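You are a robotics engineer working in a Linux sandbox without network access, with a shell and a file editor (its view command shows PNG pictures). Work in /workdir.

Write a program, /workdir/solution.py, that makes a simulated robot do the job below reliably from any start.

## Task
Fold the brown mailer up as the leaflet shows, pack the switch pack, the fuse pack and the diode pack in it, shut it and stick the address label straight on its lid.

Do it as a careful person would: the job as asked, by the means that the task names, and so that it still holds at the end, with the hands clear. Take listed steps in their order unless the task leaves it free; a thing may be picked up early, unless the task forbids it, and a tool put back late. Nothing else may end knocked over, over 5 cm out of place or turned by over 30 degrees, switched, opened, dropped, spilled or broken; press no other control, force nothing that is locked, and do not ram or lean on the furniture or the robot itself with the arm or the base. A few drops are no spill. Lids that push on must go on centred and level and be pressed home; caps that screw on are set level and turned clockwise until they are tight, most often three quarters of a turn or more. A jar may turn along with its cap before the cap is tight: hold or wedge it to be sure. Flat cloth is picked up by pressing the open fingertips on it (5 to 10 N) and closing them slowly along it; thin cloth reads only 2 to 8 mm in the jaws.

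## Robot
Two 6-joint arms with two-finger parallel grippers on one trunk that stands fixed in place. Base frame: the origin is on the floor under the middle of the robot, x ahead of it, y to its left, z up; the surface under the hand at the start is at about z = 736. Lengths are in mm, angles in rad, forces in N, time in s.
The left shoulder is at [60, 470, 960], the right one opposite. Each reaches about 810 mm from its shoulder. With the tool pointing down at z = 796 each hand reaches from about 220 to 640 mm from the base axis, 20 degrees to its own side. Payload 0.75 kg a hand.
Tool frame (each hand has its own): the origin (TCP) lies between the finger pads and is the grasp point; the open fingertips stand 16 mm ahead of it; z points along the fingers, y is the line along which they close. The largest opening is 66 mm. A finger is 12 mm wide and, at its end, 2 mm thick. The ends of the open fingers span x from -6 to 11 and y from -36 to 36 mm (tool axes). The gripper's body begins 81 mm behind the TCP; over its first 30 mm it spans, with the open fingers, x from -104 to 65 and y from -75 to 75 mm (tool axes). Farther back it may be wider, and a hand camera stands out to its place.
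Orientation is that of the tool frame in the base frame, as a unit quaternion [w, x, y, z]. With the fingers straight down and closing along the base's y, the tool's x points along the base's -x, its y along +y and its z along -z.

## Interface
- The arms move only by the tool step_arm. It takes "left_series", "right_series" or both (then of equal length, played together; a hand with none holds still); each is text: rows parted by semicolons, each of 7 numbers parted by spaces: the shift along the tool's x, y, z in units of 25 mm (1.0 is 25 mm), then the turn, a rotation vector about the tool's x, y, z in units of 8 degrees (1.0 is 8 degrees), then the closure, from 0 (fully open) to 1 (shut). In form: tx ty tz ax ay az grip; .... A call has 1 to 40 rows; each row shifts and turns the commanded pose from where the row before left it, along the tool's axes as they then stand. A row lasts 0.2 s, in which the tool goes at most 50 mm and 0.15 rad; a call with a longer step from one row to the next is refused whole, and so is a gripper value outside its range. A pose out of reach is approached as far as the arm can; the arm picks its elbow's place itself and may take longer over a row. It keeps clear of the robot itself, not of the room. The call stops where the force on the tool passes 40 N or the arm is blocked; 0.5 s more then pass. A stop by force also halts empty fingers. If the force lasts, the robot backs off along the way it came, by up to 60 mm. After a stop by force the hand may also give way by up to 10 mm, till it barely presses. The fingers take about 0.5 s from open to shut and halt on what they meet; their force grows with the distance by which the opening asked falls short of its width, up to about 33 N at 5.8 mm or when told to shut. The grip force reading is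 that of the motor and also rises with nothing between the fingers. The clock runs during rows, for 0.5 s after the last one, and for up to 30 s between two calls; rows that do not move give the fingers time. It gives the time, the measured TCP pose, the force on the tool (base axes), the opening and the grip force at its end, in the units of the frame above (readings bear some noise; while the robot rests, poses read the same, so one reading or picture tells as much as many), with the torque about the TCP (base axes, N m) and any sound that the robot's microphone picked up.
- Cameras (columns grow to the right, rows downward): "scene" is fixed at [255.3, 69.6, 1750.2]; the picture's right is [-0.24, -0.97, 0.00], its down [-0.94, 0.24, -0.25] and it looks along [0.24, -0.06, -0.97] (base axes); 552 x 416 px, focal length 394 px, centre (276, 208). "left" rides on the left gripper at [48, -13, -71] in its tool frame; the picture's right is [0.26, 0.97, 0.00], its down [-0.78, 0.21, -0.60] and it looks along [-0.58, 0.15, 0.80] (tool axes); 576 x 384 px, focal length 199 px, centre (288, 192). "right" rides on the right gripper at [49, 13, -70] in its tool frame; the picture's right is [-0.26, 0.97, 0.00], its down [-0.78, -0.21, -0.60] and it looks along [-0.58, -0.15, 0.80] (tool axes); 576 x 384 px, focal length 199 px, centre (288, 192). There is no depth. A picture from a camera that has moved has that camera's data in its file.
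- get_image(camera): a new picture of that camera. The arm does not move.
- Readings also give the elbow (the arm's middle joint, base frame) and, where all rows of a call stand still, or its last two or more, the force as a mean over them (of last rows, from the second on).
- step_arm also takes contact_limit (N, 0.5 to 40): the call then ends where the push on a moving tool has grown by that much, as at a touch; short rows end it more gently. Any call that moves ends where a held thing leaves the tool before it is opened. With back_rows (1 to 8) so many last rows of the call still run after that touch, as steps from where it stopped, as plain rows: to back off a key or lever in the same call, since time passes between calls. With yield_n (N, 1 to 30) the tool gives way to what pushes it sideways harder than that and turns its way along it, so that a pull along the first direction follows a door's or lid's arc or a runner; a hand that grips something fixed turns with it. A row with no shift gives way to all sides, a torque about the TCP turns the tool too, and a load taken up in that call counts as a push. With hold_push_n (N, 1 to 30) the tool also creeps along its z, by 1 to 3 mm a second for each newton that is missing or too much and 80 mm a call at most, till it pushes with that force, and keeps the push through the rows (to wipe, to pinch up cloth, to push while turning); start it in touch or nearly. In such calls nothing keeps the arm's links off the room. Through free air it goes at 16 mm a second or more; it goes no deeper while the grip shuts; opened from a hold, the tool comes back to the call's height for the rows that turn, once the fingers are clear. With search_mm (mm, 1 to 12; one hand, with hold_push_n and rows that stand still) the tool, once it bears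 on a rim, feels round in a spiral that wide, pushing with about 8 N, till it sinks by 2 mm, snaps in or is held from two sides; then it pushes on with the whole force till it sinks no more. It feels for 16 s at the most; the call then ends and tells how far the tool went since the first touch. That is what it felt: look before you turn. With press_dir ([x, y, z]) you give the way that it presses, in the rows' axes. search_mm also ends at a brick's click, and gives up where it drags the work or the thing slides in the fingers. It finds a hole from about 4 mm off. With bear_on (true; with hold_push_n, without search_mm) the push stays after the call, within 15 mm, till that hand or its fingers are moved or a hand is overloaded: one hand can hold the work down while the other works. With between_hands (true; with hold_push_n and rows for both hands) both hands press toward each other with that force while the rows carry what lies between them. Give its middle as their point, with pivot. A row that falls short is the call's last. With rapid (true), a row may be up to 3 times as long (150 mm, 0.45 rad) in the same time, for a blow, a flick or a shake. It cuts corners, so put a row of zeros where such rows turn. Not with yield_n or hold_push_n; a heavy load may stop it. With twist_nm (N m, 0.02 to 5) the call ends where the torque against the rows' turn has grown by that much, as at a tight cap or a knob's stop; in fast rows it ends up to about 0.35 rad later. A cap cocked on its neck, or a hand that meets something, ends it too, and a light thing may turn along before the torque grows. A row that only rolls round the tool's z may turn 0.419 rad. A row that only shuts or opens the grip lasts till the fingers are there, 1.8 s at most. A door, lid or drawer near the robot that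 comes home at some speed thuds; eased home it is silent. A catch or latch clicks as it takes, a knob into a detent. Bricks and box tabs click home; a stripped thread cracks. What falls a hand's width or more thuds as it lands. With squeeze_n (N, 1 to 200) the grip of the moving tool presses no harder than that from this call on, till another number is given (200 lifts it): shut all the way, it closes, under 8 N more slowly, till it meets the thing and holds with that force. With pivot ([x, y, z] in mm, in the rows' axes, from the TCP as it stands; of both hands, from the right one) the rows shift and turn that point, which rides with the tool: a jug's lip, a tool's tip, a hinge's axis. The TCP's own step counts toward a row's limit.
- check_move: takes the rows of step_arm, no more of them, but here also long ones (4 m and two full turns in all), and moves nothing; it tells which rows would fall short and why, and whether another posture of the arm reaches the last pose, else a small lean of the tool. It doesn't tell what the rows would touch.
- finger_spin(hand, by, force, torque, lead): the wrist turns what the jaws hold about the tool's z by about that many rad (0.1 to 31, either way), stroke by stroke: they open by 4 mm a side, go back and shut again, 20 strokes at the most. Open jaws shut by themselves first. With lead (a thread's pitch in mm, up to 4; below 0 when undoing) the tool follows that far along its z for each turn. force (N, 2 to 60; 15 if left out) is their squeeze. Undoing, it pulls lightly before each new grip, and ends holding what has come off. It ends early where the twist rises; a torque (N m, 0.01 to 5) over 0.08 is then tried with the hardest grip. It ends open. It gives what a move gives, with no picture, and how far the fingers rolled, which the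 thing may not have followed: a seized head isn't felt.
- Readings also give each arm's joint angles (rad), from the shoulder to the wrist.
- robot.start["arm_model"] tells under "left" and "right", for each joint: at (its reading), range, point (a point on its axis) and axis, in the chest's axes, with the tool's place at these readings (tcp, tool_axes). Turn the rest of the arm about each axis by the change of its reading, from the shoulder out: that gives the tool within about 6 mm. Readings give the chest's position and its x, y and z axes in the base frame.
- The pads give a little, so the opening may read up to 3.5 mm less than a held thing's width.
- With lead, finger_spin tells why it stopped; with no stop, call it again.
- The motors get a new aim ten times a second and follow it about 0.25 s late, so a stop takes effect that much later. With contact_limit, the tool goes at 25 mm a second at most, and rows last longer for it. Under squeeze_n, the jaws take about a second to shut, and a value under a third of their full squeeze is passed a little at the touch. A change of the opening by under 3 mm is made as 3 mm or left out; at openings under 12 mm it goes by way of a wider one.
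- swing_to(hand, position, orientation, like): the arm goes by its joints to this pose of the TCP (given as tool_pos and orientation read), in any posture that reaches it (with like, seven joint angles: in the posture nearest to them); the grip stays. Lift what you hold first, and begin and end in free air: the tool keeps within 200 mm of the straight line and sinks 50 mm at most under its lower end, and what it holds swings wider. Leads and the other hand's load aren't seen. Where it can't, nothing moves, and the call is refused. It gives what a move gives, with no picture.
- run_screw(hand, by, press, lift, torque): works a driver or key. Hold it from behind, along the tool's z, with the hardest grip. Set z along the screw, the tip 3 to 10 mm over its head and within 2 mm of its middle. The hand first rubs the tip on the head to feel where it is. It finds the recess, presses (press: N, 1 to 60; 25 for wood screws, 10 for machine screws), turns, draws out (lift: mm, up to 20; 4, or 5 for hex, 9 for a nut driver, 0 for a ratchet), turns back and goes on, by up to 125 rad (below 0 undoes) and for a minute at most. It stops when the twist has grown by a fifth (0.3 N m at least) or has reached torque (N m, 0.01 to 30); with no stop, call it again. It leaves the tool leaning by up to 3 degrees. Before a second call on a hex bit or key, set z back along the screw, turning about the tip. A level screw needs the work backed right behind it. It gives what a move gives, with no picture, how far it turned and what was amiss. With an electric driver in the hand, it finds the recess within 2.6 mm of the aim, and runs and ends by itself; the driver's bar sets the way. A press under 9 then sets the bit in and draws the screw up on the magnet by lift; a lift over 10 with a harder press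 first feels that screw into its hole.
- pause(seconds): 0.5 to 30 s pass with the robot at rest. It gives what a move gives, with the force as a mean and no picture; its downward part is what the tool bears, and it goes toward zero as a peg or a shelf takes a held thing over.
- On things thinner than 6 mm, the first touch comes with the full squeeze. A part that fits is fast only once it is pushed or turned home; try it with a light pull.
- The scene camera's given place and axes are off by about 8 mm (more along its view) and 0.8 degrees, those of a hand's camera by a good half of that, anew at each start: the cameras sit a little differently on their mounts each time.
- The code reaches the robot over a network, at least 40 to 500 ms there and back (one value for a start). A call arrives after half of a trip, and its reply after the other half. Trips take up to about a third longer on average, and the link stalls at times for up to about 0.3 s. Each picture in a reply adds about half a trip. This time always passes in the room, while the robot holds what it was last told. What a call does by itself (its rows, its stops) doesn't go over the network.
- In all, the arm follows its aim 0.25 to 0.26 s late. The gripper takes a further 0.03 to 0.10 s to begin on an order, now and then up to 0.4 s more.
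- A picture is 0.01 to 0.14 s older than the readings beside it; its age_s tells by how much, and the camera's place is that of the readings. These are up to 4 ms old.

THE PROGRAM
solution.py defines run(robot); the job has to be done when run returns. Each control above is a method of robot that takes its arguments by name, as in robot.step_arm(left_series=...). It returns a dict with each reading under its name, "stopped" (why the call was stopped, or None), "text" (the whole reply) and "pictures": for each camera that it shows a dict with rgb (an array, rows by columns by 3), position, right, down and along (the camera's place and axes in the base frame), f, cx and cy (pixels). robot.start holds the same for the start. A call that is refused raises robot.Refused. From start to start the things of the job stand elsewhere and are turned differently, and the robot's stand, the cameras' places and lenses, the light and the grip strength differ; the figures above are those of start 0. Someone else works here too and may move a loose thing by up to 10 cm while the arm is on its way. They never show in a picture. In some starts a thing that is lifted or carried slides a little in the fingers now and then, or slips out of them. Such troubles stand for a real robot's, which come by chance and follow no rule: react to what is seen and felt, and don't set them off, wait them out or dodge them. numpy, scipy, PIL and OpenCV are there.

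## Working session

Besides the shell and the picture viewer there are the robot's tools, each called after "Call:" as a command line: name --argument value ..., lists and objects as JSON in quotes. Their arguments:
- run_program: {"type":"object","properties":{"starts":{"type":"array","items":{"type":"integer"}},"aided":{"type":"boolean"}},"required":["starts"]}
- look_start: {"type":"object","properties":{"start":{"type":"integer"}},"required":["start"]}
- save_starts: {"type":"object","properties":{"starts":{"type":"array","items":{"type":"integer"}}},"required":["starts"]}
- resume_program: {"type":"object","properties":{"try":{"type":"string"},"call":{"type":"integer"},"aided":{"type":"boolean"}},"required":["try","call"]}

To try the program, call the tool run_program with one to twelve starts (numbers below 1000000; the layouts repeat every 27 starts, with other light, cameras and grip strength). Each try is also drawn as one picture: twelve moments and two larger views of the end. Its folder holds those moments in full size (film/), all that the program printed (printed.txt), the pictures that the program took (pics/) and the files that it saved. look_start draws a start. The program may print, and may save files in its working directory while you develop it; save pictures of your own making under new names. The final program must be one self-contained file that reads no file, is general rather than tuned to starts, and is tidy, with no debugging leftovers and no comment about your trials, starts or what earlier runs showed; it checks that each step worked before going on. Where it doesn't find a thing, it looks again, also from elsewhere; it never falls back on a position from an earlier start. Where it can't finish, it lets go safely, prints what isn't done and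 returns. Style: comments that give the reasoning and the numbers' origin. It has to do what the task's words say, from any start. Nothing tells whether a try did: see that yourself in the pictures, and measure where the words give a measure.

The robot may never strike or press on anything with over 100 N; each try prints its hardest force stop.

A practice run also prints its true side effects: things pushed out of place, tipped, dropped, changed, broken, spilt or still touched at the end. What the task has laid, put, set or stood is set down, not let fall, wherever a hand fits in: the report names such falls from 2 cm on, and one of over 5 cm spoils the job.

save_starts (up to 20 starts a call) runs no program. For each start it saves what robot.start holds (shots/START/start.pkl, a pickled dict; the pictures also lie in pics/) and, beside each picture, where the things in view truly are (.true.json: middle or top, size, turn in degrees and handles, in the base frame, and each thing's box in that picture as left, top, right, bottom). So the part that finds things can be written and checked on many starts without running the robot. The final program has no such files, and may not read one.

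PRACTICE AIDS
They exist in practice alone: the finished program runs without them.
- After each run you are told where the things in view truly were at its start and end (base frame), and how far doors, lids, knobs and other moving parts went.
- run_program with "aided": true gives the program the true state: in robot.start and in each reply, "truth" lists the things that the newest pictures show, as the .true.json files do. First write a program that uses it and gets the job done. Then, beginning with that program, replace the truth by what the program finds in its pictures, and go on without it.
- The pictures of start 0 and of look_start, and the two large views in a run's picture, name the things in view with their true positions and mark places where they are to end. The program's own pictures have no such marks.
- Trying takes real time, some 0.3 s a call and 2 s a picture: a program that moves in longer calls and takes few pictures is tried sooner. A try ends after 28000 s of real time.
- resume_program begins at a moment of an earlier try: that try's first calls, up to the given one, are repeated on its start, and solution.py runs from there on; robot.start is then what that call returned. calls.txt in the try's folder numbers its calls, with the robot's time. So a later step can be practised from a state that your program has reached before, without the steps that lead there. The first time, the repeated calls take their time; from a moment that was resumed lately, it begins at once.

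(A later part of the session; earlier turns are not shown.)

```bash
cd /workdir/dev && for a in "103_start1 342" "103_start2 276" "103_start4 353" "103_start5 372" "103_start7 333" "106_start32 377" "106_start33 348" "106_start36 410" "106_start37 279" "106_start38 340" "106_start42 368" "106_start47 502" "106_start48 338" "106_start46 584" "106_start46 611" "106_start37 398" "106_start46 761" "106_start47 629"; do set -- $a; echo -n "$1 "; python3 tr4.py $1 $2 $(($2+16)) | grep -m1 'w4[6-9]'; done
```

```text
103_start1 354 M-2,-2,14/0/12 l -50,-52,69 e-2,0,-3 f-1,-1,-5 w2 r 128,-21,27 e4,1,1 f3,11,-3 w48 F74 Ro4 Rt136 Ri8 tip0
103_start2 286 M-7,8,18/1/13 l -37,-49,73 e-4,5,2 f6,6,-6 w2 r 126,-21,26 e2,1,0 f3,-6,6 w48 F73 Ro6 Rt136 Ri8 tip13
103_start4 363 M0,-3,21/0/18 l -33,-53,79 e2,0,8 f11,1,-5 w2 r 129,-22,30 e5,0,4 f9,15,-8 w48 F68 Ro50 tip18
103_start5 383 M-6,-5,16/1/13 l 126,-20,26 e2,2,0 f14,0,6 w48 r -56,-55,71 e-6,0,0 f-2,1,-8 w2 F73 Ro3 Rt137 Ri8 tip13
103_start7 343 M-22,5,26/4/16 l -38,-50,75 e-4,2,3 f3,3,-5 w2 r 126,-21,26 e2,1,0 f4,-7,7 w48 F84 Ro52 Rt85 tip16
106_start32 389 M-16,8,22/2/14 l -49,-50,74 e-1,1,3 f-2,0,-4 w2 r 130,-18,27 e6,4,1 f8,-8,9 w48 F85 Ro60 tip14
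106_start33 359 M-8,5,19/1/12 l -34,-49,76 e-1,3,3 f10,5,-5 w2 r 125,-21,26 e1,1,0 f2,1,4 w48 F74 Ro5 Rt136 Ri8 tip0
106_start36 420 M-5,1,17/1/14 l -32,-48,79 e-2,4,3 f-1,0,-6 w2 r 126,-22,28 e2,0,0 f3,-8,6 w48 F76 RFe83 Ro4 Rt138 Ri8 tip14
106_start37 289 M-1,-6,17/1/12 l 126,-22,25 e2,0,-1 f8,7,7 w48 r -53,-57,64 e-4,-3,1 f-1,-2,-7 w2 F75 Ro5 Rt136 Ri8 tip0
106_start38 350 M-6,1,16/1/11 l -50,-49,71 e-5,4,-2 f-1,0,-6 w2 r 127,-23,25 e3,-1,-1 f5,-7,7 w48 F75 Ro5 Rt132 Ri8 tip0
106_start42 379 M-20,-1,20/3/13 l -52,-56,72 e-5,-1,0 f-8,-2,-4 w3 r 127,-18,28 e3,4,2 f8,-7,8 w48 F85 Ro52 Rt85 tip13
106_start47 513 M-3,2,17/1/13 l -34,-51,74 e-1,3,1 f2,1,-6 w2 r 125,-22,26 e1,0,0 f3,-6,6 w48 F73 Ro4 Rt140 Ri7 tip13
106_start48 349 M-4,4,16/1/14 l -51,-51,73 e-2,3,2 f16,6,-5 w2 r 126,-19,28 e2,3,1 f3,6,-1 w48 F72 Ro4 Rt136 Ri8 tip14
106_start46 596 M-17,-22,19/0/15 l 148,-24,20 e25,-2,-6 f-7,-3,-3 w47 r -62,-67,67 e-13,-6,5 f2,-8,0 w2 F72 Ro15 Rt77 tip15
106_start46 622 M-16,-20,20/-0/13 l 138,-25,21 e14,-3,-5 f-9,-3,-2 w47 r -60,-65,69 e-10,-6,5 f2,-8,2 w2 F75 Ro35 tip13
106_start37 408 M15,-8,21/-2/13 l 34,-61,71 e6,-4,0 f2,-2,-7 w2 r -132,-26,26 e-8,-4,0 f-10,14,8 w48 F85 Rt88 Ri91 LFe83 Lo56 tip13
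106_start46 771 M12,-12,22/-2/11 l 36,-60,69 e3,-3,-1 f0,-1,-6 w2 r -129,-21,27 e-5,1,1 f-8,12,6 w48 F86 Rt85 Ri94 LBe87 LFe84 Lo58
106_start47 640 M14,-9,21/-3/12 l 37,-64,66 e7,-8,-4 f0,-4,-9 w2 r -132,-25,29 e-8,-3,3 f-10,14,10 w48 Rt88 Ri91 LBe86 Lo56 Lt54
```

```bash
cd /workdir && grep -n "hand_balls\|\.route(\|self.clearance(" src/*.py | cut -c1-160; python3 - <<'EOF'
exec(open('dev/ed.py').read())
sub('30','''def hand_balls(gap):
    """Balls (x, y, z, radius in the tool frame) that fill the hand at this opening."""
    balls = []
    for back in (3, 8, 15, 24, 36, 52, 70):  # each finger is a wedge that widens from its tip
        r = min(1 + 0.21 * back, 14)
        balls += [(x, side * (gap / 2 + 0.95 * r), TIP_Z - back, r) for side in (-1, 1)
                  for x in (TIP_X[0] - 0.4 * back + r, TIP_X[1] + 0.24 * back - r)]
''','''def shut_hand():
    """Balls (x, y, z, radius in the tool frame) that fill the shut hand, and how they move as it opens."""
    balls = []
    for back in (3, 8, 15, 24, 36, 52, 70):  # each finger is a wedge that widens from its tip
        r = min(1 + 0.21 * back, 14)
        balls += [(x, side * 0.95 * r, TIP_Z - back, r) for side in (-1, 1)
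                  for x in (TIP_X[0] - 0.4 * back + r, TIP_X[1] + 0.24 * back - r)]
    opening = np.sign(balls) * [0, 0.5, 0, 0]
''')
sub('30','''    return np.array(balls, float)

''','''    return np.array(balls, float), np.pad(opening, ((0, len(balls) - len(opening)), (0, 0)))


SHUT_HAND, OPENING = shut_hand()
''')
sub('30','''SHUT_HAND, OPENING = shut_hand()

#''','''SHUT_HAND, OPENING = shut_hand()
#''')
sub('30','''def moved_balls(pose, balls):
    centres = balls[:, :3] @ np.swapaxes(pose[..., :3, :3], -1, -2) + pose[..., None, :3, 3]
    return np.concatenate([centres, np.broadcast_to(balls[:, 3:], centres.shape[:-1] + (1,))], -1)
''','''def hand_balls(gap, which=slice(None)):
    return SHUT_HAND[which] + np.multiply.outer(gap, OPENING[which])


def moved_balls(pose, balls):
    centres = balls[..., :3] @ np.swapaxes(pose[..., :3, :3], -1, -2) + pose[..., None, :3, 3]
    return np.concatenate([centres, np.broadcast_to(balls[..., 3:], centres.shape[:-1] + (1,))], -1)
''')
sub('35',"hand_balls(gap)[which]","hand_balls(gap, which)")
sub('58',"hand_balls(key.gap)[balls]","hand_balls(key.gap, balls)")
sub('60','''        """Joints that lead to the goal and keep clear of everything, or None.  Detours
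        lift the arm at the shoulder near either end and, failing that, stray at random."""''','''        """A path to the goal that keeps clear of everything, or None.  The fingers move in the middle of it.
        Detours lift the arm at the shoulder near either end and, failing that, stray at random."""''')
sub('60','''            fine = ndimage.zoom(joints, (3, 1), order=1, mode='nearest')
            clear = np.min([self.clearance(arm, fine, g, other_balls) for g in {arm.gap, gap}], 0)
''','''            gaps = np.interp(np.linspace(0, 1, len(joints)), (0.2, 0.6), (arm.gap, gap))
            fine, fine_gaps = np.split(ndimage.zoom(np.c_[joints, gaps], (3, 1), order=1, mode='nearest'), [6], 1)
            clear = self.clearance(arm, fine, fine_gaps[:, 0], other_balls)
''')
sub('60','''                best = (lack, joints[1:])
''','''                best = (lack, Path(arm, [Row(q, g, NO_PUSH) for q, g in zip(joints[1:], gaps[1:])]))
''')
sub('60','''                joints = self.route(arm, *goals[arm], standing[self.rig.other(arm)], wanted)
                if joints is None:
                    break
                arm.trim = np.zeros(6)  # it belonged to the old posture
                paths.append(Path(arm).through(joints, goals[arm][1], NO_PUSH).wait())
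''','''                path = self.route(arm, *goals[arm], standing[self.rig.other(arm)], wanted)
                if not path:
                    break
                arm.trim = np.zeros(6)  # it belonged to the old posture
                paths.append(path.wait())
''')
sub('35','''    def __init__(self, arm):
        self.arm, self.rows = arm, []
        self.last = Row(arm.q, arm.gap, arm.push)
''','''    def __init__(self, arm, rows=()):
        self.arm, self.rows = arm, list(rows)
        self.last = rows[-1] if rows else Row(arm.q, arm.gap, arm.push)
''')
sub('70',"ROLL = (((0, 134, 0), 37, 8, 48), ((22, 117, 0), 36, 13, 40)","ROLL = (((0, 133, 0), 37, 9, 60), ((22, 117, 0), 36, 13, 46)")
sub('90','''        task = step.task(self.shape)
''','''        task = step.task(self.shape)
        for stroke in task.strokes:  # what has failed twice is tried in other ways
            stroke.ways.cost[:] += max(self.tries[step.name] - 2, 0) * self.random.uniform(-1, 1, len(stroke.ways.cost))
''')
EOF
python3 build.py dev/aid.py dev/x_job.py; cd dev; for s in 106_start33/state_466 103_start2/state_405 103_start1/state_474; do python3 rt.py $s | grep -v ^left; done; cat ../src/75_packing.py ../src/80_fetching.py
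```

```text
src/30_kinematics.py:63:def hand_balls(gap):
src/35_arms.py:73:        return np.concatenate([moved_balls(self.foot @ frames[-1], hand_balls(gap)[which]),
src/50_room.py:166:        tight = [(35 - self.clearance(rim, ('things', 'large things', 'feeder'))) / 30,
src/50_room.py:167:                 np.minimum((35 - self.clearance(rim, ['all packs'])) / 27, 0.9 if self.nudging else np.inf),
src/50_room.py:171:            tight.append((35 - self.clearance(raised, ('plate', 'label', 'leaflets'))) / 30)
src/55_strokes.py:63:            hand = hand_balls(key.gap)
src/58_planning.py:33:                 (35 - room.clearance(moved_balls(tool, hand_balls(key.gap)[balls]))) / 25,
src/60_bench.py:49:            clear = np.min([self.clearance(arm, fine, g, other_balls) for g in {arm.gap, gap}], 0)
src/60_bench.py:70:                joints = self.route(arm, *goals[arm], standing[self.rig.other(arm)], wanted)
src/60_bench.py:104:        return joints[self.clearance(arm, joints, OPEN, other.balls(other.q, other.gap)).min(-1) > clear]
roll the left side in R@[-146,20,0] az-152 el0 r90 f0 L@[35,-94,2] az-65 el0 r90 f0
right [(-198, -40, 365, 18, 219), (-214, -55, 348, 18, 210), (-231, -67, 328, 18, 202), (-249, -77, 306, 18, 211), (-268, -84, 283, 18, 205), (-262, -86, 251, 18, 192), (-256, -86, 218, 18, 169), (-249, -84, 185, 18, 140), (-242, -78, 153, 18, 109), (-234, -70, 121, 18, 79), (-226, -59, 91, 18, 51), (-218, -45, 61, 18, 25), (-210, -29, 33, 18, 17), (-210, -29, 33, 18, 17)] 36
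roll the left side in R@[-146,16,0] az-156 el0 r90 f0 L@[35,-94,2] az-65 el0 r90 f0
right [(-327, 6, 188, 20, 189), (-333, 18, 174, 18, 184), (-338, 31, 162, 18, 180), (-343, 42, 152, 18, 180), (-347, 53, 145, 18, 180), (-352, 62, 140, 18, 183), (-337, 47, 123, 18, 162), (-321, 32, 107, 18, 139), (-302, 18, 92, 18, 116), (-282, 4, 76, 18, 91), (-260, -8, 61, 18, 66), (-236, -19, 47, 18, 41), (-210, -28, 33, 18, 20), (-210, -28, 33, 18, 20)] 30
roll the left side in R@[-146,20,0] az-152 el0 r90 f0 L@[35,-94,2] az-65 el0 r90 f0
right [(-241, -124, 290, 18, 220), (-245, -125, 274, 18, 213), (-249, -126, 257, 18, 198), (-253, -126, 241, 18, 192), (-256, -125, 225, 18, 178), (-260, -124, 209, 18, 166), (-263, -122, 193, 18, 154), (-253, -112, 163, 18, 124), (-243, -99, 134, 18, 94), (-233, -85, 106, 18, 68), (-225, -68, 80, 18, 43), (-217, -49, 56, 18, 22), (-210, -29, 33, 18, 17), (-210, -29, 33, 18, 17)] 34
# ---------------------------------------------------------------------------
# The packs and the label
# ---------------------------------------------------------------------------
# A grip is the tool's pose in the frame of a thing, which lies in the middle
# of its top.  Grips take the place of the axes in a stroke's ways.

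TRAY = Mailer().bent({name: 90 for name in NAMES if 'wall' in name or 'ear' in name})
NOWHERE = Mailer(shift(1e4 * X))  # for strokes that are not told in the mailer's frame
# The packs go in side by side, in this order, and close together, as the lid's wings need the room at both ends.
# For each: the x at which it enters, the x at which it ends, and how far above the floor it is let go.
# No finger fits between two packs, so the tips stay just above the neighbour's top.
PACK_PLACES = {'switch pack': (-32, -32, 3), 'fuse pack': (14, 2, 8), 'diode pack': (41, 37, 8)}
# Where the leaflet has the label, on the outside of the lid.
LABEL_PLACE = turn(X, 180, (0, 82, 0)) @ shift(18 * X)
LABEL_SLOPE = 13  # of the hand that takes the label; any flatter, and it would meet the table


def grips(spots, azimuths, elevations, rolls):
    ways = all_ways(spots, azimuths, elevations, rolls)
    return ways._replace(axes=placed(ways.axes, TIP, ways.spot), finger=np.where(ways.axes[:, 2, 1] > 0, -1, 1))


def pack_grips():
    """Across the pack, leaning along it: in the box the hand has to lean away from the lid."""
    return grips([(x, 0, -7) for x in (-14, -7, 0, 7, 14)], (0, 180), (67, 71, 75, 79, 83), [0])


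def any_grips():
    """Across the pack, leaning far along it or a little to its side."""
    ways = grips([(0, 0, -10)], range(0, 360, 90), (55, 65, 75, 85), range(0, 360, 90))
    return some(ways, abs(ways.axes[:, 1, 1]) > 0.95)


def label_grips():
    """On the edge that overhangs the feeder."""
    ways = grips([(x, -14, 0) for x in (-26, 0, 26)], np.arange(-150, -29, 15), [LABEL_SLOPE], (90, 270))
    return some(ways, abs(ways.spot[:, 0] + 34 * ways.axes[:, 0, 2]) < 13)


def height_of(name):
    return PACK_HEIGHT if name in PACKS else LABEL_HEIGHT


def width_of(name):
    return PACKS[name][1] if name in PACKS else 0.0


def taking(name, ways):
    """Pick a thing up.  This is told in a frame on the table under it.  The label is drawn off its feeder forward."""
    width, pose = width_of(name), shift(height_of(name) * Z)
    away = 10 * Z if name in PACKS else 14 * Z - 12 * Y

    def keys_for(shape, ways):
        around = Key(pose @ ways.axes, width + 22, shape, speed=30)
        held = around._replace(gap=max(width - 8, 0), wait=1.4)
        clear = held._replace(tool=shift(away) @ held.tool, wait=0.0)
        return [backed_off(around, 55, 5), backed_off(around, 18, 0), around, held, clear, backed_off(clear, 0, 40)]

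    return Stroke(NOWHERE, ways._replace(cost=np.zeros(len(ways.cost))), keys_for, picking=True)


def pack_place(name):
    return lying(PACK_PLACES[name][1], 4, CARD + PACK_HEIGHT, 90)


def either_way(ways):
    """Each grip twice: follow is by how much the thing is turned where it ends."""
    turns = np.repeat([0, 180], len(ways.cost))
    return some(ways, np.tile(np.arange(len(ways.cost)), 2))._replace(follow=turns, cost=np.zeros(len(turns)))


def stow_pack(name, ways, toll):
    """Lower a pack into the box and move it to its place, which pushes its neighbour along."""
    width, (entry, end, hover) = width_of(name), PACK_PLACES[name]
    walls = [f'{side} {part}' for side in SIDES for part in ('wall top', 'inner wall')]

    def keys_for(shape, ways):
        def key(x):
            # The fingers widen upward, so near a wall the hand has to lean away from it.
            lean = turn(Y, -1.5 * np.sign(x) * max(abs(x) + width / 2 - 50, 0))
            pose = shift([x, 4, CARD + PACK_HEIGHT + hover]) @ lean @ turn(Z, 90 + ways.follow)
            return Key(pose @ ways.axes, width - 8, shape, walls, 20)

        entered, down = key(entry), key(end)
        free = down._replace(gap=width + 6, wait=0.8)
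        return [backed_off(entered, 45, 45 - hover), backed_off(entered, 0, 22 - hover), entered, down, free,
                backed_off(free, 0, 20)._replace(speed=40), backed_off(free, 45, 45)._replace(gap=OPEN)]

    return Task([Stroke(TRAY, either_way(ways), keys_for, toll=toll)])


def stick_label(shape, ways, toll):
    """Lay the label on the lid, far edge first, so steeply that the lower finger clears the box.  The other
    hand presses it on, well away from the fingers that hold it.  Then these let go and slide out."""
    def keys_for(shape, ways):
        place = shape.frame['lid'] @ LABEL_PLACE @ turn(Z, ways.follow)
        down = Key(place @ shift(4 * Z) @ ways.axes @ turn(X, -14 * ways.finger, TIP), 0, shape, NAMES, 12, wait=0.4)
        free = down._replace(tool=down.tool @ shift(-7 * np.outer(ways.finger, Y)), gap=14.0)
        out = free._replace(tool=shift(-30 * unit(free.tool[:, :3, 2] * LEVEL)) @ free.tool, wait=0.0)
        return [backed_off(down, 0, 50), backed_off(down, 0, 26), down, free, out, backed_off(out, 50, 20)]

    ways, place = either_way(ways), shape.frame['lid'] @ LABEL_PLACE
    # Upside down the label is as straight, but it is better if it reads like the print on the lid.
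    ways = ways._replace(spot=apply(place @ turn(Z, ways.follow) @ ways.axes, TIP), cost=ways.follow / 60)
    spots = apply(place, [(x, y, 0) for x in (-22, 0, 22) for y in (-14, 14)])
    return Task([Stroke(shape, ways, keys_for, toll=toll), pressing(shape, spots, push=-8 * Z)], no_nearer_than(27))


def press_label(shape, pose):
    """Dab the label down all over; rubbing would drag the box along."""
    spots = apply(pose, [(x, y, 0) for x in (0, 14, 28, -14, -28) for y in (0, 16, -16)])

    def keys_for(shape, ways):
        dabs = [Key(touching(ways.axes, 1, 0, spot, -Z), 0, shape, speed=25, push=-7 * Z, wait=0.4) for spot in spots]
        hops = [key for dab in dabs for key in (backed_off(dab, 0, 8), dab, backed_off(dab, 0, 8))]
        return [backed_off(dabs[0], 20, 25), *hops, backed_off(dabs[0], 60, 10)._replace(gap=OPEN)]

    return Task([Stroke(shape, all_ways(spots[:1], ALL_ROUND[::2], (54, 68, 80), UPPER_ROLLS), keys_for)])


def delivery(shape, name, ways, toll):
    return stow_pack(name, ways, toll) if name in PACKS else stick_label(shape, ways, toll)


def only(chosen):
    """A toll that leaves a stroke to one arm."""
    return lambda arm, ways, stations: 0 if arm is chosen else np.inf


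def blocking(shape, stations, balls):
    """By station and set of balls: inf where the mailer is in their way, else 0."""
    balls = moved_balls(inverse(stations)[:, None], balls.reshape(-1, 4)).reshape(len(stations), *balls.shape)
    return np.where((shape.distance(balls[..., :3]) - balls[..., 3]).min(-1) > 20, 0, np.inf)
# ---------------------------------------------------------------------------
# Fetching and packing
# ---------------------------------------------------------------------------

PACK_SQUEEZE = 12  # the packs are light cartons
# The arms can work together only with the mailer near this point; the flat blank reaches 270 mm from its bottom's middle.
WORK_CENTRE, WORK_RADIUS = (380, -130), 320


class Packer(Handler):
    def anchor(self, name):
        return self.things[name] @ shift(-height_of(name) * Z)

    def errand(self, shape, name):
        """The delivery of a thing that has yet to be picked up.  That has its own cost, and needs room."""
        def toll(arm, ways, stations):
            stroke = taking(name, ways)
            return (way_costs(self.room, arm, stroke, anchor[None]) / 2
                    + blocking(shape, stations, swept_balls(arm, stroke, slice(None), anchor)))

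        anchor = self.anchor(name)
        return delivery(shape, name, taking(name, pack_grips() if name in PACKS else label_grips()).ways, toll)

    def want(self, name):
        self.wanted = name
        self.room.put_packs(self.things, name)

    def fetch(self, name):
        """Slide the mailer to where it can take the thing, then pick that up with the grip that suits."""
        self.want(name)
        task = self.errand(self.shape, name)
        suitable, anyhow = taking(name, task.strokes[0].ways), taking(name, any_grips())
        if self.within_reach(name, suitable):
            arm, stroke, way, _ = self.arrange(task)[0]
            self.pick_up(name, Part(arm, taking(name, some(stroke.ways, [way])), 0, self.anchor(name)))
            return
        for move, *how in ((self.carry_over, anyhow, suitable, 60, 360),
                           (self.draw_out, pressing(NOWHERE, [PACK_HEIGHT * Z], push=-9 * Z), anyhow, 50, 0)):
            if name in PACKS and (parts := self.new_place(name, *how)):
                needed = np.vstack([swept_balls(*part) for part in parts])[None]
                self.arrange(stow_pack(name, pack_grips(), lambda arm, ways, stations: blocking(self.shape, stations, needed)))
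                return move(name, *parts)
        raise Setback(f'the {name} is out of reach')

    def within_reach(self, name, stroke):
        return any(np.isfinite(way_costs(self.room, arm, stroke, self.anchor(name)[None])).any() for arm in self.rig.arms)

    def pick_up(self, name, part):
        """The thing is looked at again from close by."""
        arm, rig, first = part.arm, self.rig, self.keys(part)[0]
        self.deploy({arm: (arm.solve(first.tool), first.gap)})
        if name in PACKS:
            score, pose = spot_closely(rig.view(arm), name, ON_TABLE, part.anchor @ shift(PACK_HEIGHT * Z))
            if score < SURE:
                del self.things[name]
                raise Setback(f'the {name} is not where it was')
            part, rig.squeeze = part._replace(anchor=pose @ shift(-PACK_HEIGHT * Z)), PACK_SQUEEZE
        keys = self.keys(part)
        self.reach_in(part)
        rig.move(self.path(part, keys[2:3]))
        arm.load = Load(name, some(part.stroke.ways, [part.way]), width_of(name), part.anchor)
        rig.move(self.path(part, keys[3:4]))
        if arm.reading('gripper_width') > arm.load.width + 4:
            self.let_go(arm)
            rig.move(Path(arm).wait(0.8, gap=keys[2].gap))
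            raise Setback(f'the {name} is askew in the hand')
        rig.move(self.path(part, keys[4:]))
        del self.things[name]

    def new_place(self, name, stroke, then, spread, turning, nuisance=lambda spots: 0):
        """Find a place to which the stroke can bring a pack, turning it by up to that much, and
        at which the next stroke can take it.  Gives the parts for both places, or nothing."""
        old, room = self.anchor(name), self.room
        spots = old @ lying(*self.random.normal(0, spread, (2, 3000)), 0, self.random.uniform(0, turning, 3000))
        balls = moved_balls(spots, np.array([[0, 0, 0, 50.0]]))
        if not turning:  # the pack is slid, so nothing may lie between
            balls = np.hstack([balls, (balls + np.r_[old[:3, 3], 10]) / 2])
        spots = spots[(room.clearance(balls) > 0) & (room.from_edge[room.cells(balls[:, 0])] > 45)]
        costs = np.array([way_costs(room, arm, stroke, old[None]) + way_costs(room, arm, stroke, spots)
                          + (least_costs(room, arm, then, spots) + Stations.apart(spots, old) / 100 + nuisance(spots))[:, None]
                          for arm in self.rig.arms])
        if costs.min(initial=np.inf) == np.inf:
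            return []
        arm, chosen, way = np.unravel_index(costs.argmin(), costs.shape)
        return [Part(self.rig.arms[arm], stroke, way, anchor) for anchor in (old, spots[chosen])]

    def make_room(self):
        """Move the packs out of the space in which the blank is turned and folded, where that gains much."""
        def remoteness(poses):
            return norm(poses[..., :2, 3] - WORK_CENTRE)

        def nuisance(spots, least):
            worth = (remoteness(spots) > least) & (spots[:, 1, 3] > WORK_CENTRE[1]) & (self.mailer.distance(spots[:, :3, 3]) > 60)
            return np.where(worth, np.maximum(WORK_RADIUS + 60 - remoteness(spots), 0) / 12, np.inf)

        self.put_back()
        for name in PACKS.keys() - self.things.keys():
            self.find(name)
        for distance, name in sorted((remoteness(self.things[name]), name) for name in PACKS.keys() & self.things.keys()):
            self.want(name)
            if distance < WORK_RADIUS and (parts := self.new_place(name, taking(name, any_grips()), taking(name, pack_grips()),
                                                                   130, 360, partial(nuisance, least=distance + 55))):
                self.carry_over(name, *parts)
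        self.want(None)
        self.park()
        self.look()
        self.cleared = True

    def put_back(self):
        """Return what a hand holds to where it came from."""
        for arm in self.rig.arms:
            if arm.load:
                self.set_down(Part(arm, taking(arm.load.name, arm.load.grip), 0, arm.load.origin))

    def carry_over(self, name, start, end):
        self.pick_up(name, start)
        self.set_down(end)

    def draw_out(self, name, start, end):
        """Slide a pack that no grip reaches by a fingertip on its top."""
        arm = start.arm
        self.deploy({arm: (arm.solve(self.keys(start)[0].tool), 0)})
        self.take_hold(start)
        self.rig.move(self.path(end, [self.keys(end)[2]._replace(speed=30)]))
        self.things[name] = end.anchor @ shift(PACK_HEIGHT * Z)
        self.lift_off(arm)
        self.park()
        self.look()

    def set_down(self, part):
        """The reverse of picking up."""
        arm, keys = part.arm, self.keys(part)[::-1]
        self.travel({arm: (arm.solve(keys[0].tool), arm.gap)})
        self.rig.move(self.path(part, keys[:4]).wait(0.6))
        self.things[arm.load.name] = part.anchor @ shift(height_of(arm.load.name) * Z)
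        self.let_go(arm)
        self.rig.move(self.path(part, keys[4:]))

    def deliver(self, name):
        """Bring a pack or the label to its place, from wherever it has got to."""
        for _ in range(3):  # a pack may first have to be drawn out and turned
            if name in self.things:
                self.fetch(name)
        for arm in self.rig.arms:
            if arm.load and name in PACKS:
                self.perform(self.engage(stow_pack(name, arm.load.grip, only(arm))))
                self.let_go(arm)
            elif arm.load:
                self.apply_label(arm)
        pose = self.find(name)
        if name == 'label' and name not in self.things:
            self.perform(self.engage(press_label(self.shape, inverse(self.mailer.pose) @ pose)))
        if name not in self.things:
            self.delivered.add(name)

    def views_of(self, targets):
        """Ever more pictures: from where the cameras are, then from above each target."""
        yield from map(self.rig.view, self.rig.arms)
        self.park()
        yield self.rig.view()
        for target, arm in itertools.product(targets, self.rig.arms):
            for posture in self.viewpoints(arm, target, (200, 320), 60, (60, 88))[:1]:
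                self.deploy({arm: (posture, OPEN)})
                yield self.rig.view(arm)

    def find(self, name):
        """Look for a thing at its place in or on the mailer, and else wherever it may lie about."""
        place = self.mailer.pose @ pack_place(name) if name in PACKS else self.mailer.frame['lid'] @ LABEL_PLACE
        around = [place[:3, 3] + offset for offset in (0, 160 * Y, 160 * X, -160 * Y, -160 * X)]
        for view in self.views_of(around):
            score, pose = spot_closely(view, name, ON_CARD, place)
            if score > SURE:
                return pose
            score, pose = spot_loose(view, name, self.rig.table_z)
            if score > SURE:
                self.things[name] = pose
                return pose
        raise Setback(f'the {name} is not in sight')

    def apply_label(self, arm):
        """The label may have shifted in the fingers, so the scene camera checks it while it hovers over the lid."""
        rig, grip = self.rig, arm.load.grip
        worker, presser = self.arrange(stick_label(self.shape, grip, only(arm)))
        if not self.approach([worker]):
            raise Setback('the mailer has moved')
        meant = arm.tool() @ turn(X, -LABEL_SLOPE * grip.finger[0], TIP) @ inverse(grip.axes[0])
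        score, found = spot_closely(rig.view(), 'label', ON_CARD, meant)
        if score < SURE:
            self.let_go(arm)
            raise Setback('the label is not in the hand')
        worker.stroke.ways.axes[worker.way] = inverse(found) @ meant @ grip.axes[0]
        self.take_hold(worker)
        self.travel({presser.arm: (presser.arm.solve(self.keys(presser)[0].tool), 0)})
        self.take_hold(presser)
        self.let_go(arm)
        rig.move(self.path(worker, self.keys(worker)[3:]))
        self.lift_off(presser.arm)
```

```bash
cd /workdir && ./all.sh x_job 2 4 9 8 0 15; grep -h MEM /tmp/mock/{2,4,9,8,0,15}/log.txt | tr '\n' ' '; free -m | head -2
```

```text
2:d2t5s0 4:d1t16s0 9:d5t6s0 8:d1t6s0 0:d2t6s0 15:d4t6s0 MEM 228 MEM 282 MEM 452 MEM 442 MEM 223 MEM 761                total        used        free      shared  buff/cache   available
Mem:            3984         428        3231          13         598        3556
```

Call:
run_program --starts '[30,36,28,29,39,40,41,43,44,45,49,50]' --aided true

```text
start 30: the program crashed; ended at 1348 s after 637 calls; force stops 0; side effects: none; picture: runs/107_start30/film.png
truly, at the start (base frame, mm): brown mailer middle [373.0, -90.0, 736.0], turned 127.0 degrees; switch pack middle [294.0, 248.0, 743.0], turned -71.0 degrees; brown mailer inside top [370.0, -92.0, 738.0], turned 127.0 degrees; fuse pack middle [308.0, 144.0, 743.0], turned -93.0 degrees; diode pack middle [429.0, 169.0, 743.0], turned 143.0 degrees; address label middle [493.0, 155.0, 810.0], turned -92.0 degrees; label feeder middle [553.0, 153.0, 772.0], turned -92.0 degrees; brown mailer right front ear middle [376.0, 41.0, 736.0], turned to -0.0 degrees (shut 90.0, open 0.0); brown mailer back wall middle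 [307.0, -140.0, 736.0], turned to -0.0 degrees (shut 90.0, open 0.0); brown mailer right inner wall middle [262.0, 57.0, 736.0], turned to -0.0 degrees (shut 90.0, open 0.0); brown mailer right wall top middle [283.0, 30.0, 736.0], turned to -0.0 degrees (shut 90.0, open 0.0); brown mailer right back ear middle [246.0, -57.0, 736.0], turned to 0.0 degrees (shut 90.0, open 0.0); brown mailer left back ear middle [370.0, -221.0, 736.0], turned to 0.0 degrees (shut 90.0, open 0.0); brown mailer right outer wall middle [304.0, 2.0, 736.0], turned to -0.0 degrees (shut 90.0, open 0.0); brown mailer lid middle [242.0, -189.0, 736.0], turned to -0.0 degrees (shut 90.0, open 0.0); brown mailer left outer wall middle [442.0, -182.0, 736.0], turned to -0.0 degrees (shut 90.0, open 0.0)
truly, at the end (base frame, mm): address label middle [422.0, -181.0, 799.0], turned -133.0 degrees; thumb screw middle [278.0, -677.0, 793.0], turned -99.0 degrees; thumb screw middle [301.0, -537.0, 793.0], turned -99.0 degrees; case cover middle [299.0, -640.0, 794.0], turned -99.0 degrees; grip clip middle [351.0, -612.0, 778.0], turned -99.0 degrees; torch body middle [299.0, -640.0, 772.0], turned -99.0 degrees; dead battery middle [326.0, -849.0, 750.0], turned -93.0 degrees; leaflet middle [583.0, -692.0, 867.0], turned -99.0 degrees; scrap tray middle [130.0, -811.0, 747.0], turned -99.0 degrees
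truly, parts that move: brown mailer right front ear turns from 90 (shut) to 0 (open) degrees: -0 at the start, -1.8 to 126.9 on the way, 89.4 at the end; brown mailer back wall turns from 90 (shut) to 0 (open) degrees: -0 at the start, -0 to 139.3 on the way, 91.1 at the end; brown mailer right inner wall turns from 90 (shut) to 0 (open) degrees: -0 at the start, -0 to 96.4 on the way, 88.8 at the end; brown mailer right wall top turns from 90 (shut) to 0 (open) degrees: -0 at the start, -0 to 136.9 on the way, 90.6 at the end; brown mailer right back ear turns from 90 (shut) to 0 (open) degrees: 0 at the start, -6.7 to 146.2 on the way, 89.5 at the end; brown mailer left back ear turns from 90 (shut) to 0 (open) degrees: 0 at the start, -1 to 145.8 on the way, 89.4 at the end; brown mailer right outer wall turns from 90 (shut) to 0 (open) degrees: -0 at the start, -0 to 90.4 on the way, 89.6 at the end; brown mailer lid turns from 90 (shut) to 0 (open) degrees: -0 at the start, -1.5 to 91.5 on the way, 91.5 at the end
The mailer is packed, shut and labelled.
test

start 36: the program crashed; ended at 1483 s after 734 calls; force stops 0; side effects: none; picture: runs/107_start36/film.png
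truly, at the start (base frame, mm): brown mailer middle [306.0, -178.0, 743.0], turned 157.0 degrees; switch pack middle [328.0, 151.0, 750.0], turned 160.0 degrees; brown mailer inside top [305.0, -181.0, 745.0], turned 157.0 degrees; fuse pack middle [473.0, 103.0, 750.0], turned -43.0 degrees; diode pack middle [314.0, 56.0, 750.0], turned 131.0 degrees; address label middle [513.0, 63.0, 817.0], turned -107.0 degrees; brown mailer front wall middle [339.0, -102.0, 743.0], turned to 0.0 degrees (shut 90.0, open 0.0); brown mailer left front ear middle [433.0, -143.0, 743.0], turned to -0.0 degrees (shut 90.0, open 0.0); brown mailer right front ear middle [245.0, -62.0, 743.0], turned to -0.0 degrees (shut 90.0, open 0.0); brown mailer left outer wall middle [412.0, -223.0, 743.0], turned to -0.0 degrees (shut 90.0, open 0.0); brown mailer back wall middle [273.0, -254.0, 743.0], turned to -0.0 degrees (shut 90.0, open 0.0); brown mailer right outer wall middle [201.0, -132.0, 743.0], turned to -0.0 degrees (shut 90.0, open 0.0); brown mailer left wall top middle [444.0, -237.0, 743.0], turned to -0.0 degrees (shut 90.0, open 0.0); brown mailer left back ear middle [368.0, -293.0, 743.0], turned to 0.0 degrees (shut 90.0, open 0.0); brown mailer right back ear middle [180.0, -212.0, 743.0], turned to 0.0 degrees (shut 90.0, open 0.0); label feeder middle [570.0, 45.0, 779.0], turned -107.0 degrees
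truly, at the end (base frame, mm): brown mailer middle [382.0, -208.0, 743.0], turned -133.0 degrees; address label middle [368.0, -221.0, 806.0], turned -134.0 degrees; thumb screw middle [239.0, -654.0, 800.0], turned -104.0 degrees; grip clip middle [282.0, -733.0, 785.0], turned -104.0 degrees; case cover middle [228.0, -756.0, 801.0], turned -104.0 degrees; thumb screw middle [204.0, -791.0, 800.0], turned -104.0 degrees; torch body middle [228.0, -756.0, 779.0], turned -104.0 degrees; leaflet middle [506.0, -833.0, 874.0], turned -104.0 degrees; brown mailer right wall top middle [327.0, -266.0, 807.0], turned to 85.6 degrees (shut 90.0, open 0.0); brown mailer right outer wall middle [325.0, -269.0, 775.0], turned to 89.6 degrees (shut 90.0, open 0.0); dead battery middle [236.0, -967.0, 757.0], turned -98.0 degrees; brown mailer right lid wing middle [334.0, -261.0, 781.0], turned to 90.1 degrees (shut 90.0, open 0.0); brown mailer right inner wall middle [330.0, -264.0, 776.0], turned to 93.8 degrees (shut 90.0, open 0.0)
truly, parts that move: brown mailer front wall turns from 90 (shut) to 0 (open) degrees: 0 at the start, 0 to 136 on the way, 89.2 at the end; brown mailer left front ear turns from 90 (shut) to 0 (open) degrees: -0 at the start, -1.9 to 144.7 on the way, 89.4 at the end; brown mailer right front ear turns from 90 (shut) to 0 (open) degrees: -0 at the start, -1.9 to 126.7 on the way, 89.4 at the end; brown mailer left outer wall turns from 90 (shut) to 0 (open) degrees: -0 at the start, -0 to 90.4 on the way, 89.6 at the end; brown mailer back wall turns from 90 (shut) to 0 (open) degrees: -0 at the start, -0 to 137.8 on the way, 91.2 at the end; brown mailer right outer wall turns from 90 (shut) to 0 (open) degrees: -0 at the start, -0 to 90.4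 on the way, 89.6 at the end; brown mailer left wall top turns from 90 (shut) to 0 (open) degrees: -0 at the start, -0 to 108.8 on the way, 92 at the end; brown mailer left back ear turns from 90 (shut) to 0 (open) degrees: 0 at the start, -1 to 143.6 on the way, 89.4 at the end
The mailer is packed, shut and labelled.
test

start 28: the program crashed; ended at 1678 s after 780 calls; force stops 0; side effects: none; picture: runs/107_start28/film.png
truly, at the start (base frame, mm): brown mailer middle [408.0, -194.0, 744.0], turned -116.0 degrees; switch pack middle [297.0, 167.0, 751.0], turned -8.0 degrees; brown mailer inside top [412.0, -196.0, 746.0], turned -116.0 degrees; fuse pack middle [301.0, -8.0, 751.0], turned -22.0 degrees; diode pack middle [427.0, 106.0, 751.0], turned -116.0 degrees; address label middle [508.0, 169.0, 818.0], turned -57.0 degrees; brown mailer front wall middle [334.0, -158.0, 744.0], turned to 0.0 degrees (shut 90.0, open 0.0); brown mailer left front ear middle [379.0, -66.0, 744.0], turned to -0.0 degrees (shut 90.0, open 0.0); brown mailer right front ear middle [291.0, -251.0, 744.0], turned to -0.0 degrees (shut 90.0, open 0.0); brown mailer left outer wall middle [458.0, -90.0, 744.0], turned to -0.0 degrees (shut 90.0, open 0.0); brown mailer right outer wall middle [359.0, -298.0, 744.0], turned to -0.0 degrees (shut 90.0, open 0.0); brown mailer left inner wall middle [488.0, -28.0, 744.0], turned to -0.0 degrees (shut 90.0, open 0.0); brown mailer left wall top middle [473.0, -59.0, 744.0], turned to -0.0 degrees (shut 90.0, open 0.0); brown mailer back wall middle [483.0, -230.0, 744.0], turned to -0.0 degrees (shut 90.0, open 0.0); brown mailer right wall top middle [344.0, -329.0, 744.0], turned to -0.0 degrees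 (shut 90.0, open 0.0); label feeder middle [558.0, 202.0, 780.0], turned -57.0 degrees
truly, at the end (base frame, mm): address label middle [398.0, -160.0, 807.0], turned -133.0 degrees; thumb screw middle [512.0, -589.0, 801.0], turned -82.0 degrees; thumb screw middle [530.0, -729.0, 801.0], turned -82.0 degrees; case cover middle [540.0, -688.0, 802.0], turned -82.0 degrees; torch body middle [540.0, -688.0, 779.0], turned -82.0 degrees; grip clip middle [582.0, -646.0, 786.0], turned -82.0 degrees; scrap tray middle [427.0, -901.0, 755.0], turned -82.0 degrees; label feeder middle [558.0, 202.0, 780.0], turned -57.0 degrees
truly, parts that move: brown mailer front wall turns from 90 (shut) to 0 (open) degrees: 0 at the start, -0.1 to 134.5 on the way, 89.2 at the end; brown mailer left front ear turns from 90 (shut) to 0 (open) degrees: -0 at the start, -0.6 to 126.8 on the way, 89.5 at the end; brown mailer right front ear turns from 90 (shut) to 0 (open) degrees: -0 at the start, -0.8 to 153.7 on the way, 89.5 at the end; brown mailer left outer wall turns from 90 (shut) to 0 (open) degrees: -0 at the start, -0 to 90.4 on the way, 89.6 at the end; brown mailer right outer wall turns from 90 (shut) to 0 (open) degrees: -0 at the start, -0.1 to 89.6 on the way, 89.6 at the end; brown mailer left inner wall turns from 90 (shut) to 0 (open) degrees: -0 at the start, -0 to 99.4 on the way, 84.5 at the end; brown mailer left wall top turns from 90 (shut) to 0 (open) degrees: -0 at the start, -0.1 to 139 on the way, 94.8 at the end; brown mailer back wall turns from 90 (shut) to 0 (open) degrees: -0 at the start, -0 to 139.5 on the way, 91.2 at the end
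The mailer is packed, shut and labelled.
test

start 29: the program crashed; ended at 1388 s after 654 calls; force stops 1, the hardest at 40 N; side effects: wp label is still touched; wp label does not stay where it was left; picture: runs/107_start29/film.png
truly, at the start (base frame, mm): brown mailer middle [334.0, -116.0, 745.0], turned -86.0 degrees; switch pack middle [418.0, 158.0, 751.0], turned 167.0 degrees; brown mailer inside top [338.0, -116.0, 746.0], turned -86.0 degrees; fuse pack middle [510.0, 154.0, 751.0], turned 154.0 degrees; diode pack middle [340.0, 193.0, 751.0], turned -176.0 degrees; address label middle [586.0, 145.0, 818.0], turned -88.0 degrees; brown mailer back wall middle [417.0, -110.0, 745.0], turned to -0.0 degrees (shut 90.0, open 0.0); brown mailer front wall middle [251.0, -123.0, 745.0], turned to 0.0 degrees (shut 90.0, open 0.0); brown mailer left outer wall middle [325.0, -2.0, 745.0], turned to -0.0 degrees (shut 90.0, open 0.0); brown mailer left back ear middle [407.0, -8.0, 745.0], turned to 0.0 degrees (shut 90.0, open 0.0); brown mailer left front ear middle [244.0, -21.0, 745.0], turned to -0.0 degrees (shut 90.0, open 0.0); brown mailer left wall top middle [322.0, 33.0, 745.0], turned to -0.0 degrees (shut 90.0, open 0.0); brown mailer right outer wall middle [343.0, -231.0, 745.0], turned to -0.0 degrees (shut 90.0, open 0.0); brown mailer right back ear middle [423.0, -212.0, 745.0], turned to 0.0 degrees (shut 90.0, open 0.0); brown mailer right front ear middle [260.0, -225.0, 745.0], turned to -0.0 degrees (shut 90.0, open 0.0); brown mailer lid middle [498.0, -104.0, 745.0], turned to -0.0 degrees (shut 90.0, open 0.0)
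truly, at the end (base frame, mm): brown mailer middle [416.0, -144.0, 745.0], turned -126.0 degrees; switch pack middle [442.0, -113.0, 754.0], turned -42.0 degrees; brown mailer inside top [419.0, -146.0, 746.0], turned -126.0 degrees; fuse pack middle [417.0, -142.0, 754.0], turned 141.0 degrees; diode pack middle [393.0, -178.0, 754.0], turned -35.0 degrees; address label middle [392.0, -23.0, 865.0], turned 129.0 degrees; brown mailer right lid wing middle [382.0, -208.0, 845.0], turned to 90.2 degrees (shut 90.0, open 0.0); brown mailer lid middle [441.0, -162.0, 854.0], turned to 21.0 degrees (shut 90.0, open 0.0); brown mailer tuck flap middle [403.0, -135.0, 901.0], turned to 64.6 degrees (shut 90.0, open 0.0); brown mailer right wall top middle [368.0, -209.0, 808.0], turned to 88.9 degrees (shut 90.0, open 0.0); brown mailer left lid wing middle [467.0, -90.0, 845.0], turned to 86.5 degrees (shut 90.0, open 0.0); brown mailer left wall top middle [463.0, -79.0, 807.0], turned to 94.7 degrees (shut 90.0, open 0.0); brown mailer right inner wall middle [371.0, -206.0, 777.0], turned to 90.4 degrees (shut 90.0, open 0.0); brown mailer right outer wall middle [367.0, -211.0, 776.0], turned to 89.6 degrees (shut 90.0, open 0.0); brown mailer back wall middle [457.0, -174.0, 776.0], turned to 91.1 degrees (shut 90.0, open 0.0); brown mailer left front ear middle [439.0, -62.0, 775.0], turned to 89.4 degrees (shut 90.0, open 0.0)
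truly, parts that move: brown mailer back wall turns from 90 (shut) to 0 (open) degrees: -0 at the start, -0 to 138.5 on the way, 91.1 at the end; brown mailer front wall turns from 90 (shut) to 0 (open) degrees: 0 at the start, 0 to 136 on the way, 89.5 at the end; brown mailer left outer wall turns from 90 (shut) to 0 (open) degrees: -0 at the start, -0 to 90.4 on the way, 89.6 at the end; brown mailer left back ear turns from 90 (shut) to 0 (open) degrees: 0 at the start, -1 to 142.7 on the way, 89.4 at the end; brown mailer left front ear turns from 90 (shut) to 0 (open) degrees: -0 at the start, -1.9 to 132.5 on the way, 89.4 at the end; brown mailer left wall top turns from 90 (shut) to 0 (open) degrees: -0 at the start, -0 to 94.9 on the way, 94.7 at the end; brown mailer right outer wall turns from 90 (shut) to 0 (open) degrees: -0 at the start, -0.1 to 90.4 on the way, 89.6 at the end; brown mailer right back ear turns from 90 (shut) to 0 (open) degrees: 0 at the start, -5.6 to 149.6 on the way, 89.5 at the end
test

start 39: the program crashed; ended at 1736 s after 800 calls; force stops 0; side effects: none; picture: runs/107_start39/film.png
truly, at the start (base frame, mm): brown mailer middle [346.0, -32.0, 742.0], turned 172.0 degrees; switch pack middle [222.0, 262.0, 748.0], turned 151.0 degrees; brown mailer inside top [345.0, -36.0, 743.0], turned 172.0 degrees; fuse pack middle [212.0, 145.0, 748.0], turned -101.0 degrees; diode pack middle [286.0, 142.0, 748.0], turned -94.0 degrees; address label middle [419.0, 180.0, 815.0], turned -92.0 degrees; label feeder middle [478.0, 178.0, 778.0], turned -92.0 degrees; brown mailer right outer wall middle [232.0, -15.0, 742.0], turned to -0.0 degrees (shut 90.0, open 0.0); brown mailer right back ear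 middle [232.0, -97.0, 742.0], turned to 0.0 degrees (shut 90.0, open 0.0); brown mailer back wall middle [333.0, -114.0, 742.0], turned to -0.0 degrees (shut 90.0, open 0.0); brown mailer right wall top middle [197.0, -10.0, 742.0], turned to -0.0 degrees (shut 90.0, open 0.0); brown mailer right front ear middle [256.0, 64.0, 742.0], turned to -0.0 degrees (shut 90.0, open 0.0); brown mailer front wall middle [358.0, 50.0, 742.0], turned to 0.0 degrees (shut 90.0, open 0.0); brown mailer right inner wall middle [164.0, -5.0, 742.0], turned to -0.0 degrees (shut 90.0, open 0.0); brown mailer right lid wing middle [227.0, -180.0, 742.0], turned to 0.0 degrees (shut 90.0, open 0.0); brown mailer lid middle [321.0, -194.0, 742.0], turned to -0.0 degrees (shut 90.0, open 0.0)
truly, at the end (base frame, mm): address label middle [431.0, -147.0, 804.0], turned -131.0 degrees; thumb screw middle [388.0, -560.0, 799.0], turned -91.0 degrees; thumb screw middle [386.0, -702.0, 799.0], turned -91.0 degrees; case cover middle [401.0, -662.0, 800.0], turned -91.0 degrees; torch body middle [401.0, -662.0, 777.0], turned -91.0 degrees; grip clip middle [449.0, -627.0, 783.0], turned -91.0 degrees; scrap tray middle [259.0, -856.0, 753.0], turned -91.0 degrees; dead battery middle [459.0, -865.0, 755.0], turned -85.0 degrees; label feeder middle [478.0, 178.0, 778.0], turned -92.0 degrees; leaflet middle [690.0, -672.0, 873.0], turned -91.0 degrees
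truly, parts that move: brown mailer right outer wall turns from 90 (shut) to 0 (open) degrees: -0 at the start, -2.1 to 90.3 on the way, 89.6 at the end; brown mailer right back ear turns from 90 (shut) to 0 (open) degrees: 0 at the start, -8 to 139.7 on the way, 89.5 at the end; brown mailer back wall turns from 90 (shut) to 0 (open) degrees: -0 at the start, -0 to 140.1 on the way, 91.2 at the end; brown mailer right wall top turns from 90 (shut) to 0 (open) degrees: -0 at the start, -0 to 137.3 on the way, 89.1 at the end; brown mailer right front ear turns from 90 (shut) to 0 (open) degrees: -0 at the start, -3.2 to 129.8 on the way, 89.4 at the end; brown mailer front wall turns from 90 (shut) to 0 (open) degrees: 0 at the start, 0 to 137.1 on the way, 89.2 at the end; brown mailer right inner wall turns from 90 (shut) to 0 (open) degrees: -0 at the start, -0 to 98.8 on the way, 90.2 at the end; brown mailer right lid wing turns from 90 (shut) to 0 (open) degrees: 0 at the start, 0 to 161.6 on the way, 91.5 at the end
The mailer is packed, shut and labelled.
test

start 40: the program crashed; ended at 1703 s after 754 calls; force stops 0; side effects: none; picture: runs/107_start40/film.png
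truly, at the start (base frame, mm): brown mailer middle [469.0, -147.0, 748.0], turned -131.0 degrees; switch pack middle [323.0, 19.0, 755.0], turned -135.0 degrees; brown mailer inside top [472.0, -150.0, 750.0], turned -131.0 degrees; fuse pack middle [511.0, 137.0, 755.0], turned 32.0 degrees; diode pack middle [403.0, 20.0, 755.0], turned 109.0 degrees; address label middle [618.0, 156.0, 822.0], turned -104.0 degrees; brown mailer right front ear middle [340.0, -170.0, 748.0], turned to -0.0 degrees (shut 90.0, open 0.0); brown mailer front wall middle [407.0, -92.0, 748.0], turned to 0.0 degrees (shut 90.0, open 0.0); brown mailer right outer wall middle [393.0, -233.0, 748.0], turned to -0.0 degrees (shut 90.0, open 0.0); brown mailer right wall top middle [370.0, -260.0, 748.0], turned to -0.0 degrees (shut 90.0, open 0.0); brown mailer right inner wall middle [348.0, -285.0, 748.0], turned to -0.0 degrees (shut 90.0, open 0.0); brown mailer left front ear middle [476.0, -16.0, 748.0], turned to -0.0 degrees (shut 90.0, open 0.0); brown mailer right back ear middle [463.0, -278.0, 748.0], turned to 0.0 degrees (shut 90.0, open 0.0); brown mailer back wall middle [532.0, -202.0, 748.0], turned to -0.0 degrees (shut 90.0, open 0.0); brown mailer left outer wall middle [545.0, -61.0, 748.0], turned to -0.0 degrees (shut 90.0, open 0.0); brown mailer left wall top middle [568.0, -34.0, 748.0], turned to -0.0 degrees (shut 90.0, open 0.0)
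truly, at the end (base frame, mm): brown mailer middle [418.0, -110.0, 748.0], turned -121.0 degrees; address label middle [411.0, -122.0, 811.0], turned -120.0 degrees; thumb screw middle [507.0, -595.0, 805.0], turned -90.0 degrees; thumb screw middle [506.0, -737.0, 805.0], turned -90.0 degrees; case cover middle [521.0, -697.0, 806.0], turned -90.0 degrees; torch body middle [521.0, -697.0, 784.0], turned -90.0 degrees; grip clip middle [568.0, -662.0, 790.0], turned -90.0 degrees; scrap tray middle [381.0, -893.0, 759.0], turned -90.0 degrees
truly, parts that move: brown mailer right front ear turns from 90 (shut) to 0 (open) degrees: -0 at the start, -2.8 to 124.4 on the way, 89.4 at the end; brown mailer front wall turns from 90 (shut) to 0 (open) degrees: 0 at the start, 0 to 136.7 on the way, 89.2 at the end; brown mailer right outer wall turns from 90 (shut) to 0 (open) degrees: -0 at the start, -0.1 to 90.4 on the way, 89.6 at the end; brown mailer right wall top turns from 90 (shut) to 0 (open) degrees: -0 at the start, -0 to 137.1 on the way, 88.1 at the end; brown mailer right inner wall turns from 90 (shut) to 0 (open) degrees: -0 at the start, -0 to 96.6 on the way, 91.3 at the end; brown mailer left front ear turns from 90 (shut) to 0 (open) degrees: -0 at the start, -2.6 to 128.4 on the way, 89.4 at the end; brown mailer right back ear turns from 90 (shut) to 0 (open) degrees: 0 at the start, -7.3 to 139 on the way, 89.5 at the end; brown mailer back wall turns from 90 (shut) to 0 (open) degrees: -0 at the start, -0 to 139.8 on the way, 91.2 at the end
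The mailer is packed, shut and labelled.
test

start 41: the program crashed; ended at 517 s after 240 calls; force stops 0; side effects: none; picture: runs/107_start41/film.png
truly, at the start (base frame, mm): brown mailer middle [387.0, -164.0, 741.0], turned -79.0 degrees; switch pack middle [279.0, 143.0, 747.0], turned -58.0 degrees; brown mailer inside top [391.0, -163.0, 742.0], turned -79.0 degrees; fuse pack middle [407.0, 116.0, 747.0], turned 159.0 degrees; diode pack middle [368.0, 183.0, 747.0], turned 15.0 degrees; address label middle [511.0, 141.0, 815.0], turned -103.0 degrees; brown mailer front wall middle [306.0, -179.0, 741.0], turned to 0.0 degrees (shut 90.0, open 0.0); brown mailer left front ear middle [288.0, -78.0, 741.0], turned to -0.0 degrees (shut 90.0, open 0.0); brown mailer left outer wall middle [366.0, -51.0, 741.0], turned to -0.0 degrees (shut 90.0, open 0.0); brown mailer left wall top middle [359.0, -16.0, 741.0], turned to -0.0 degrees (shut 90.0, open 0.0); brown mailer back wall middle [469.0, -148.0, 741.0], turned to -0.0 degrees (shut 90.0, open 0.0); brown mailer right front ear middle [326.0, -280.0, 741.0], turned to -0.0 degrees (shut 90.0, open 0.0); brown mailer left back ear middle [448.0, -48.0, 741.0], turned to 0.0 degrees (shut 90.0, open 0.0); brown mailer left inner wall middle [353.0, 17.0, 741.0], turned to -0.0 degrees (shut 90.0, open 0.0); brown mailer right outer wall middle [408.0, -277.0, 741.0], turned to -0.0 degrees (shut 90.0, open 0.0); label feeder middle [570.0, 127.0, 777.0], turned -103.0 degrees
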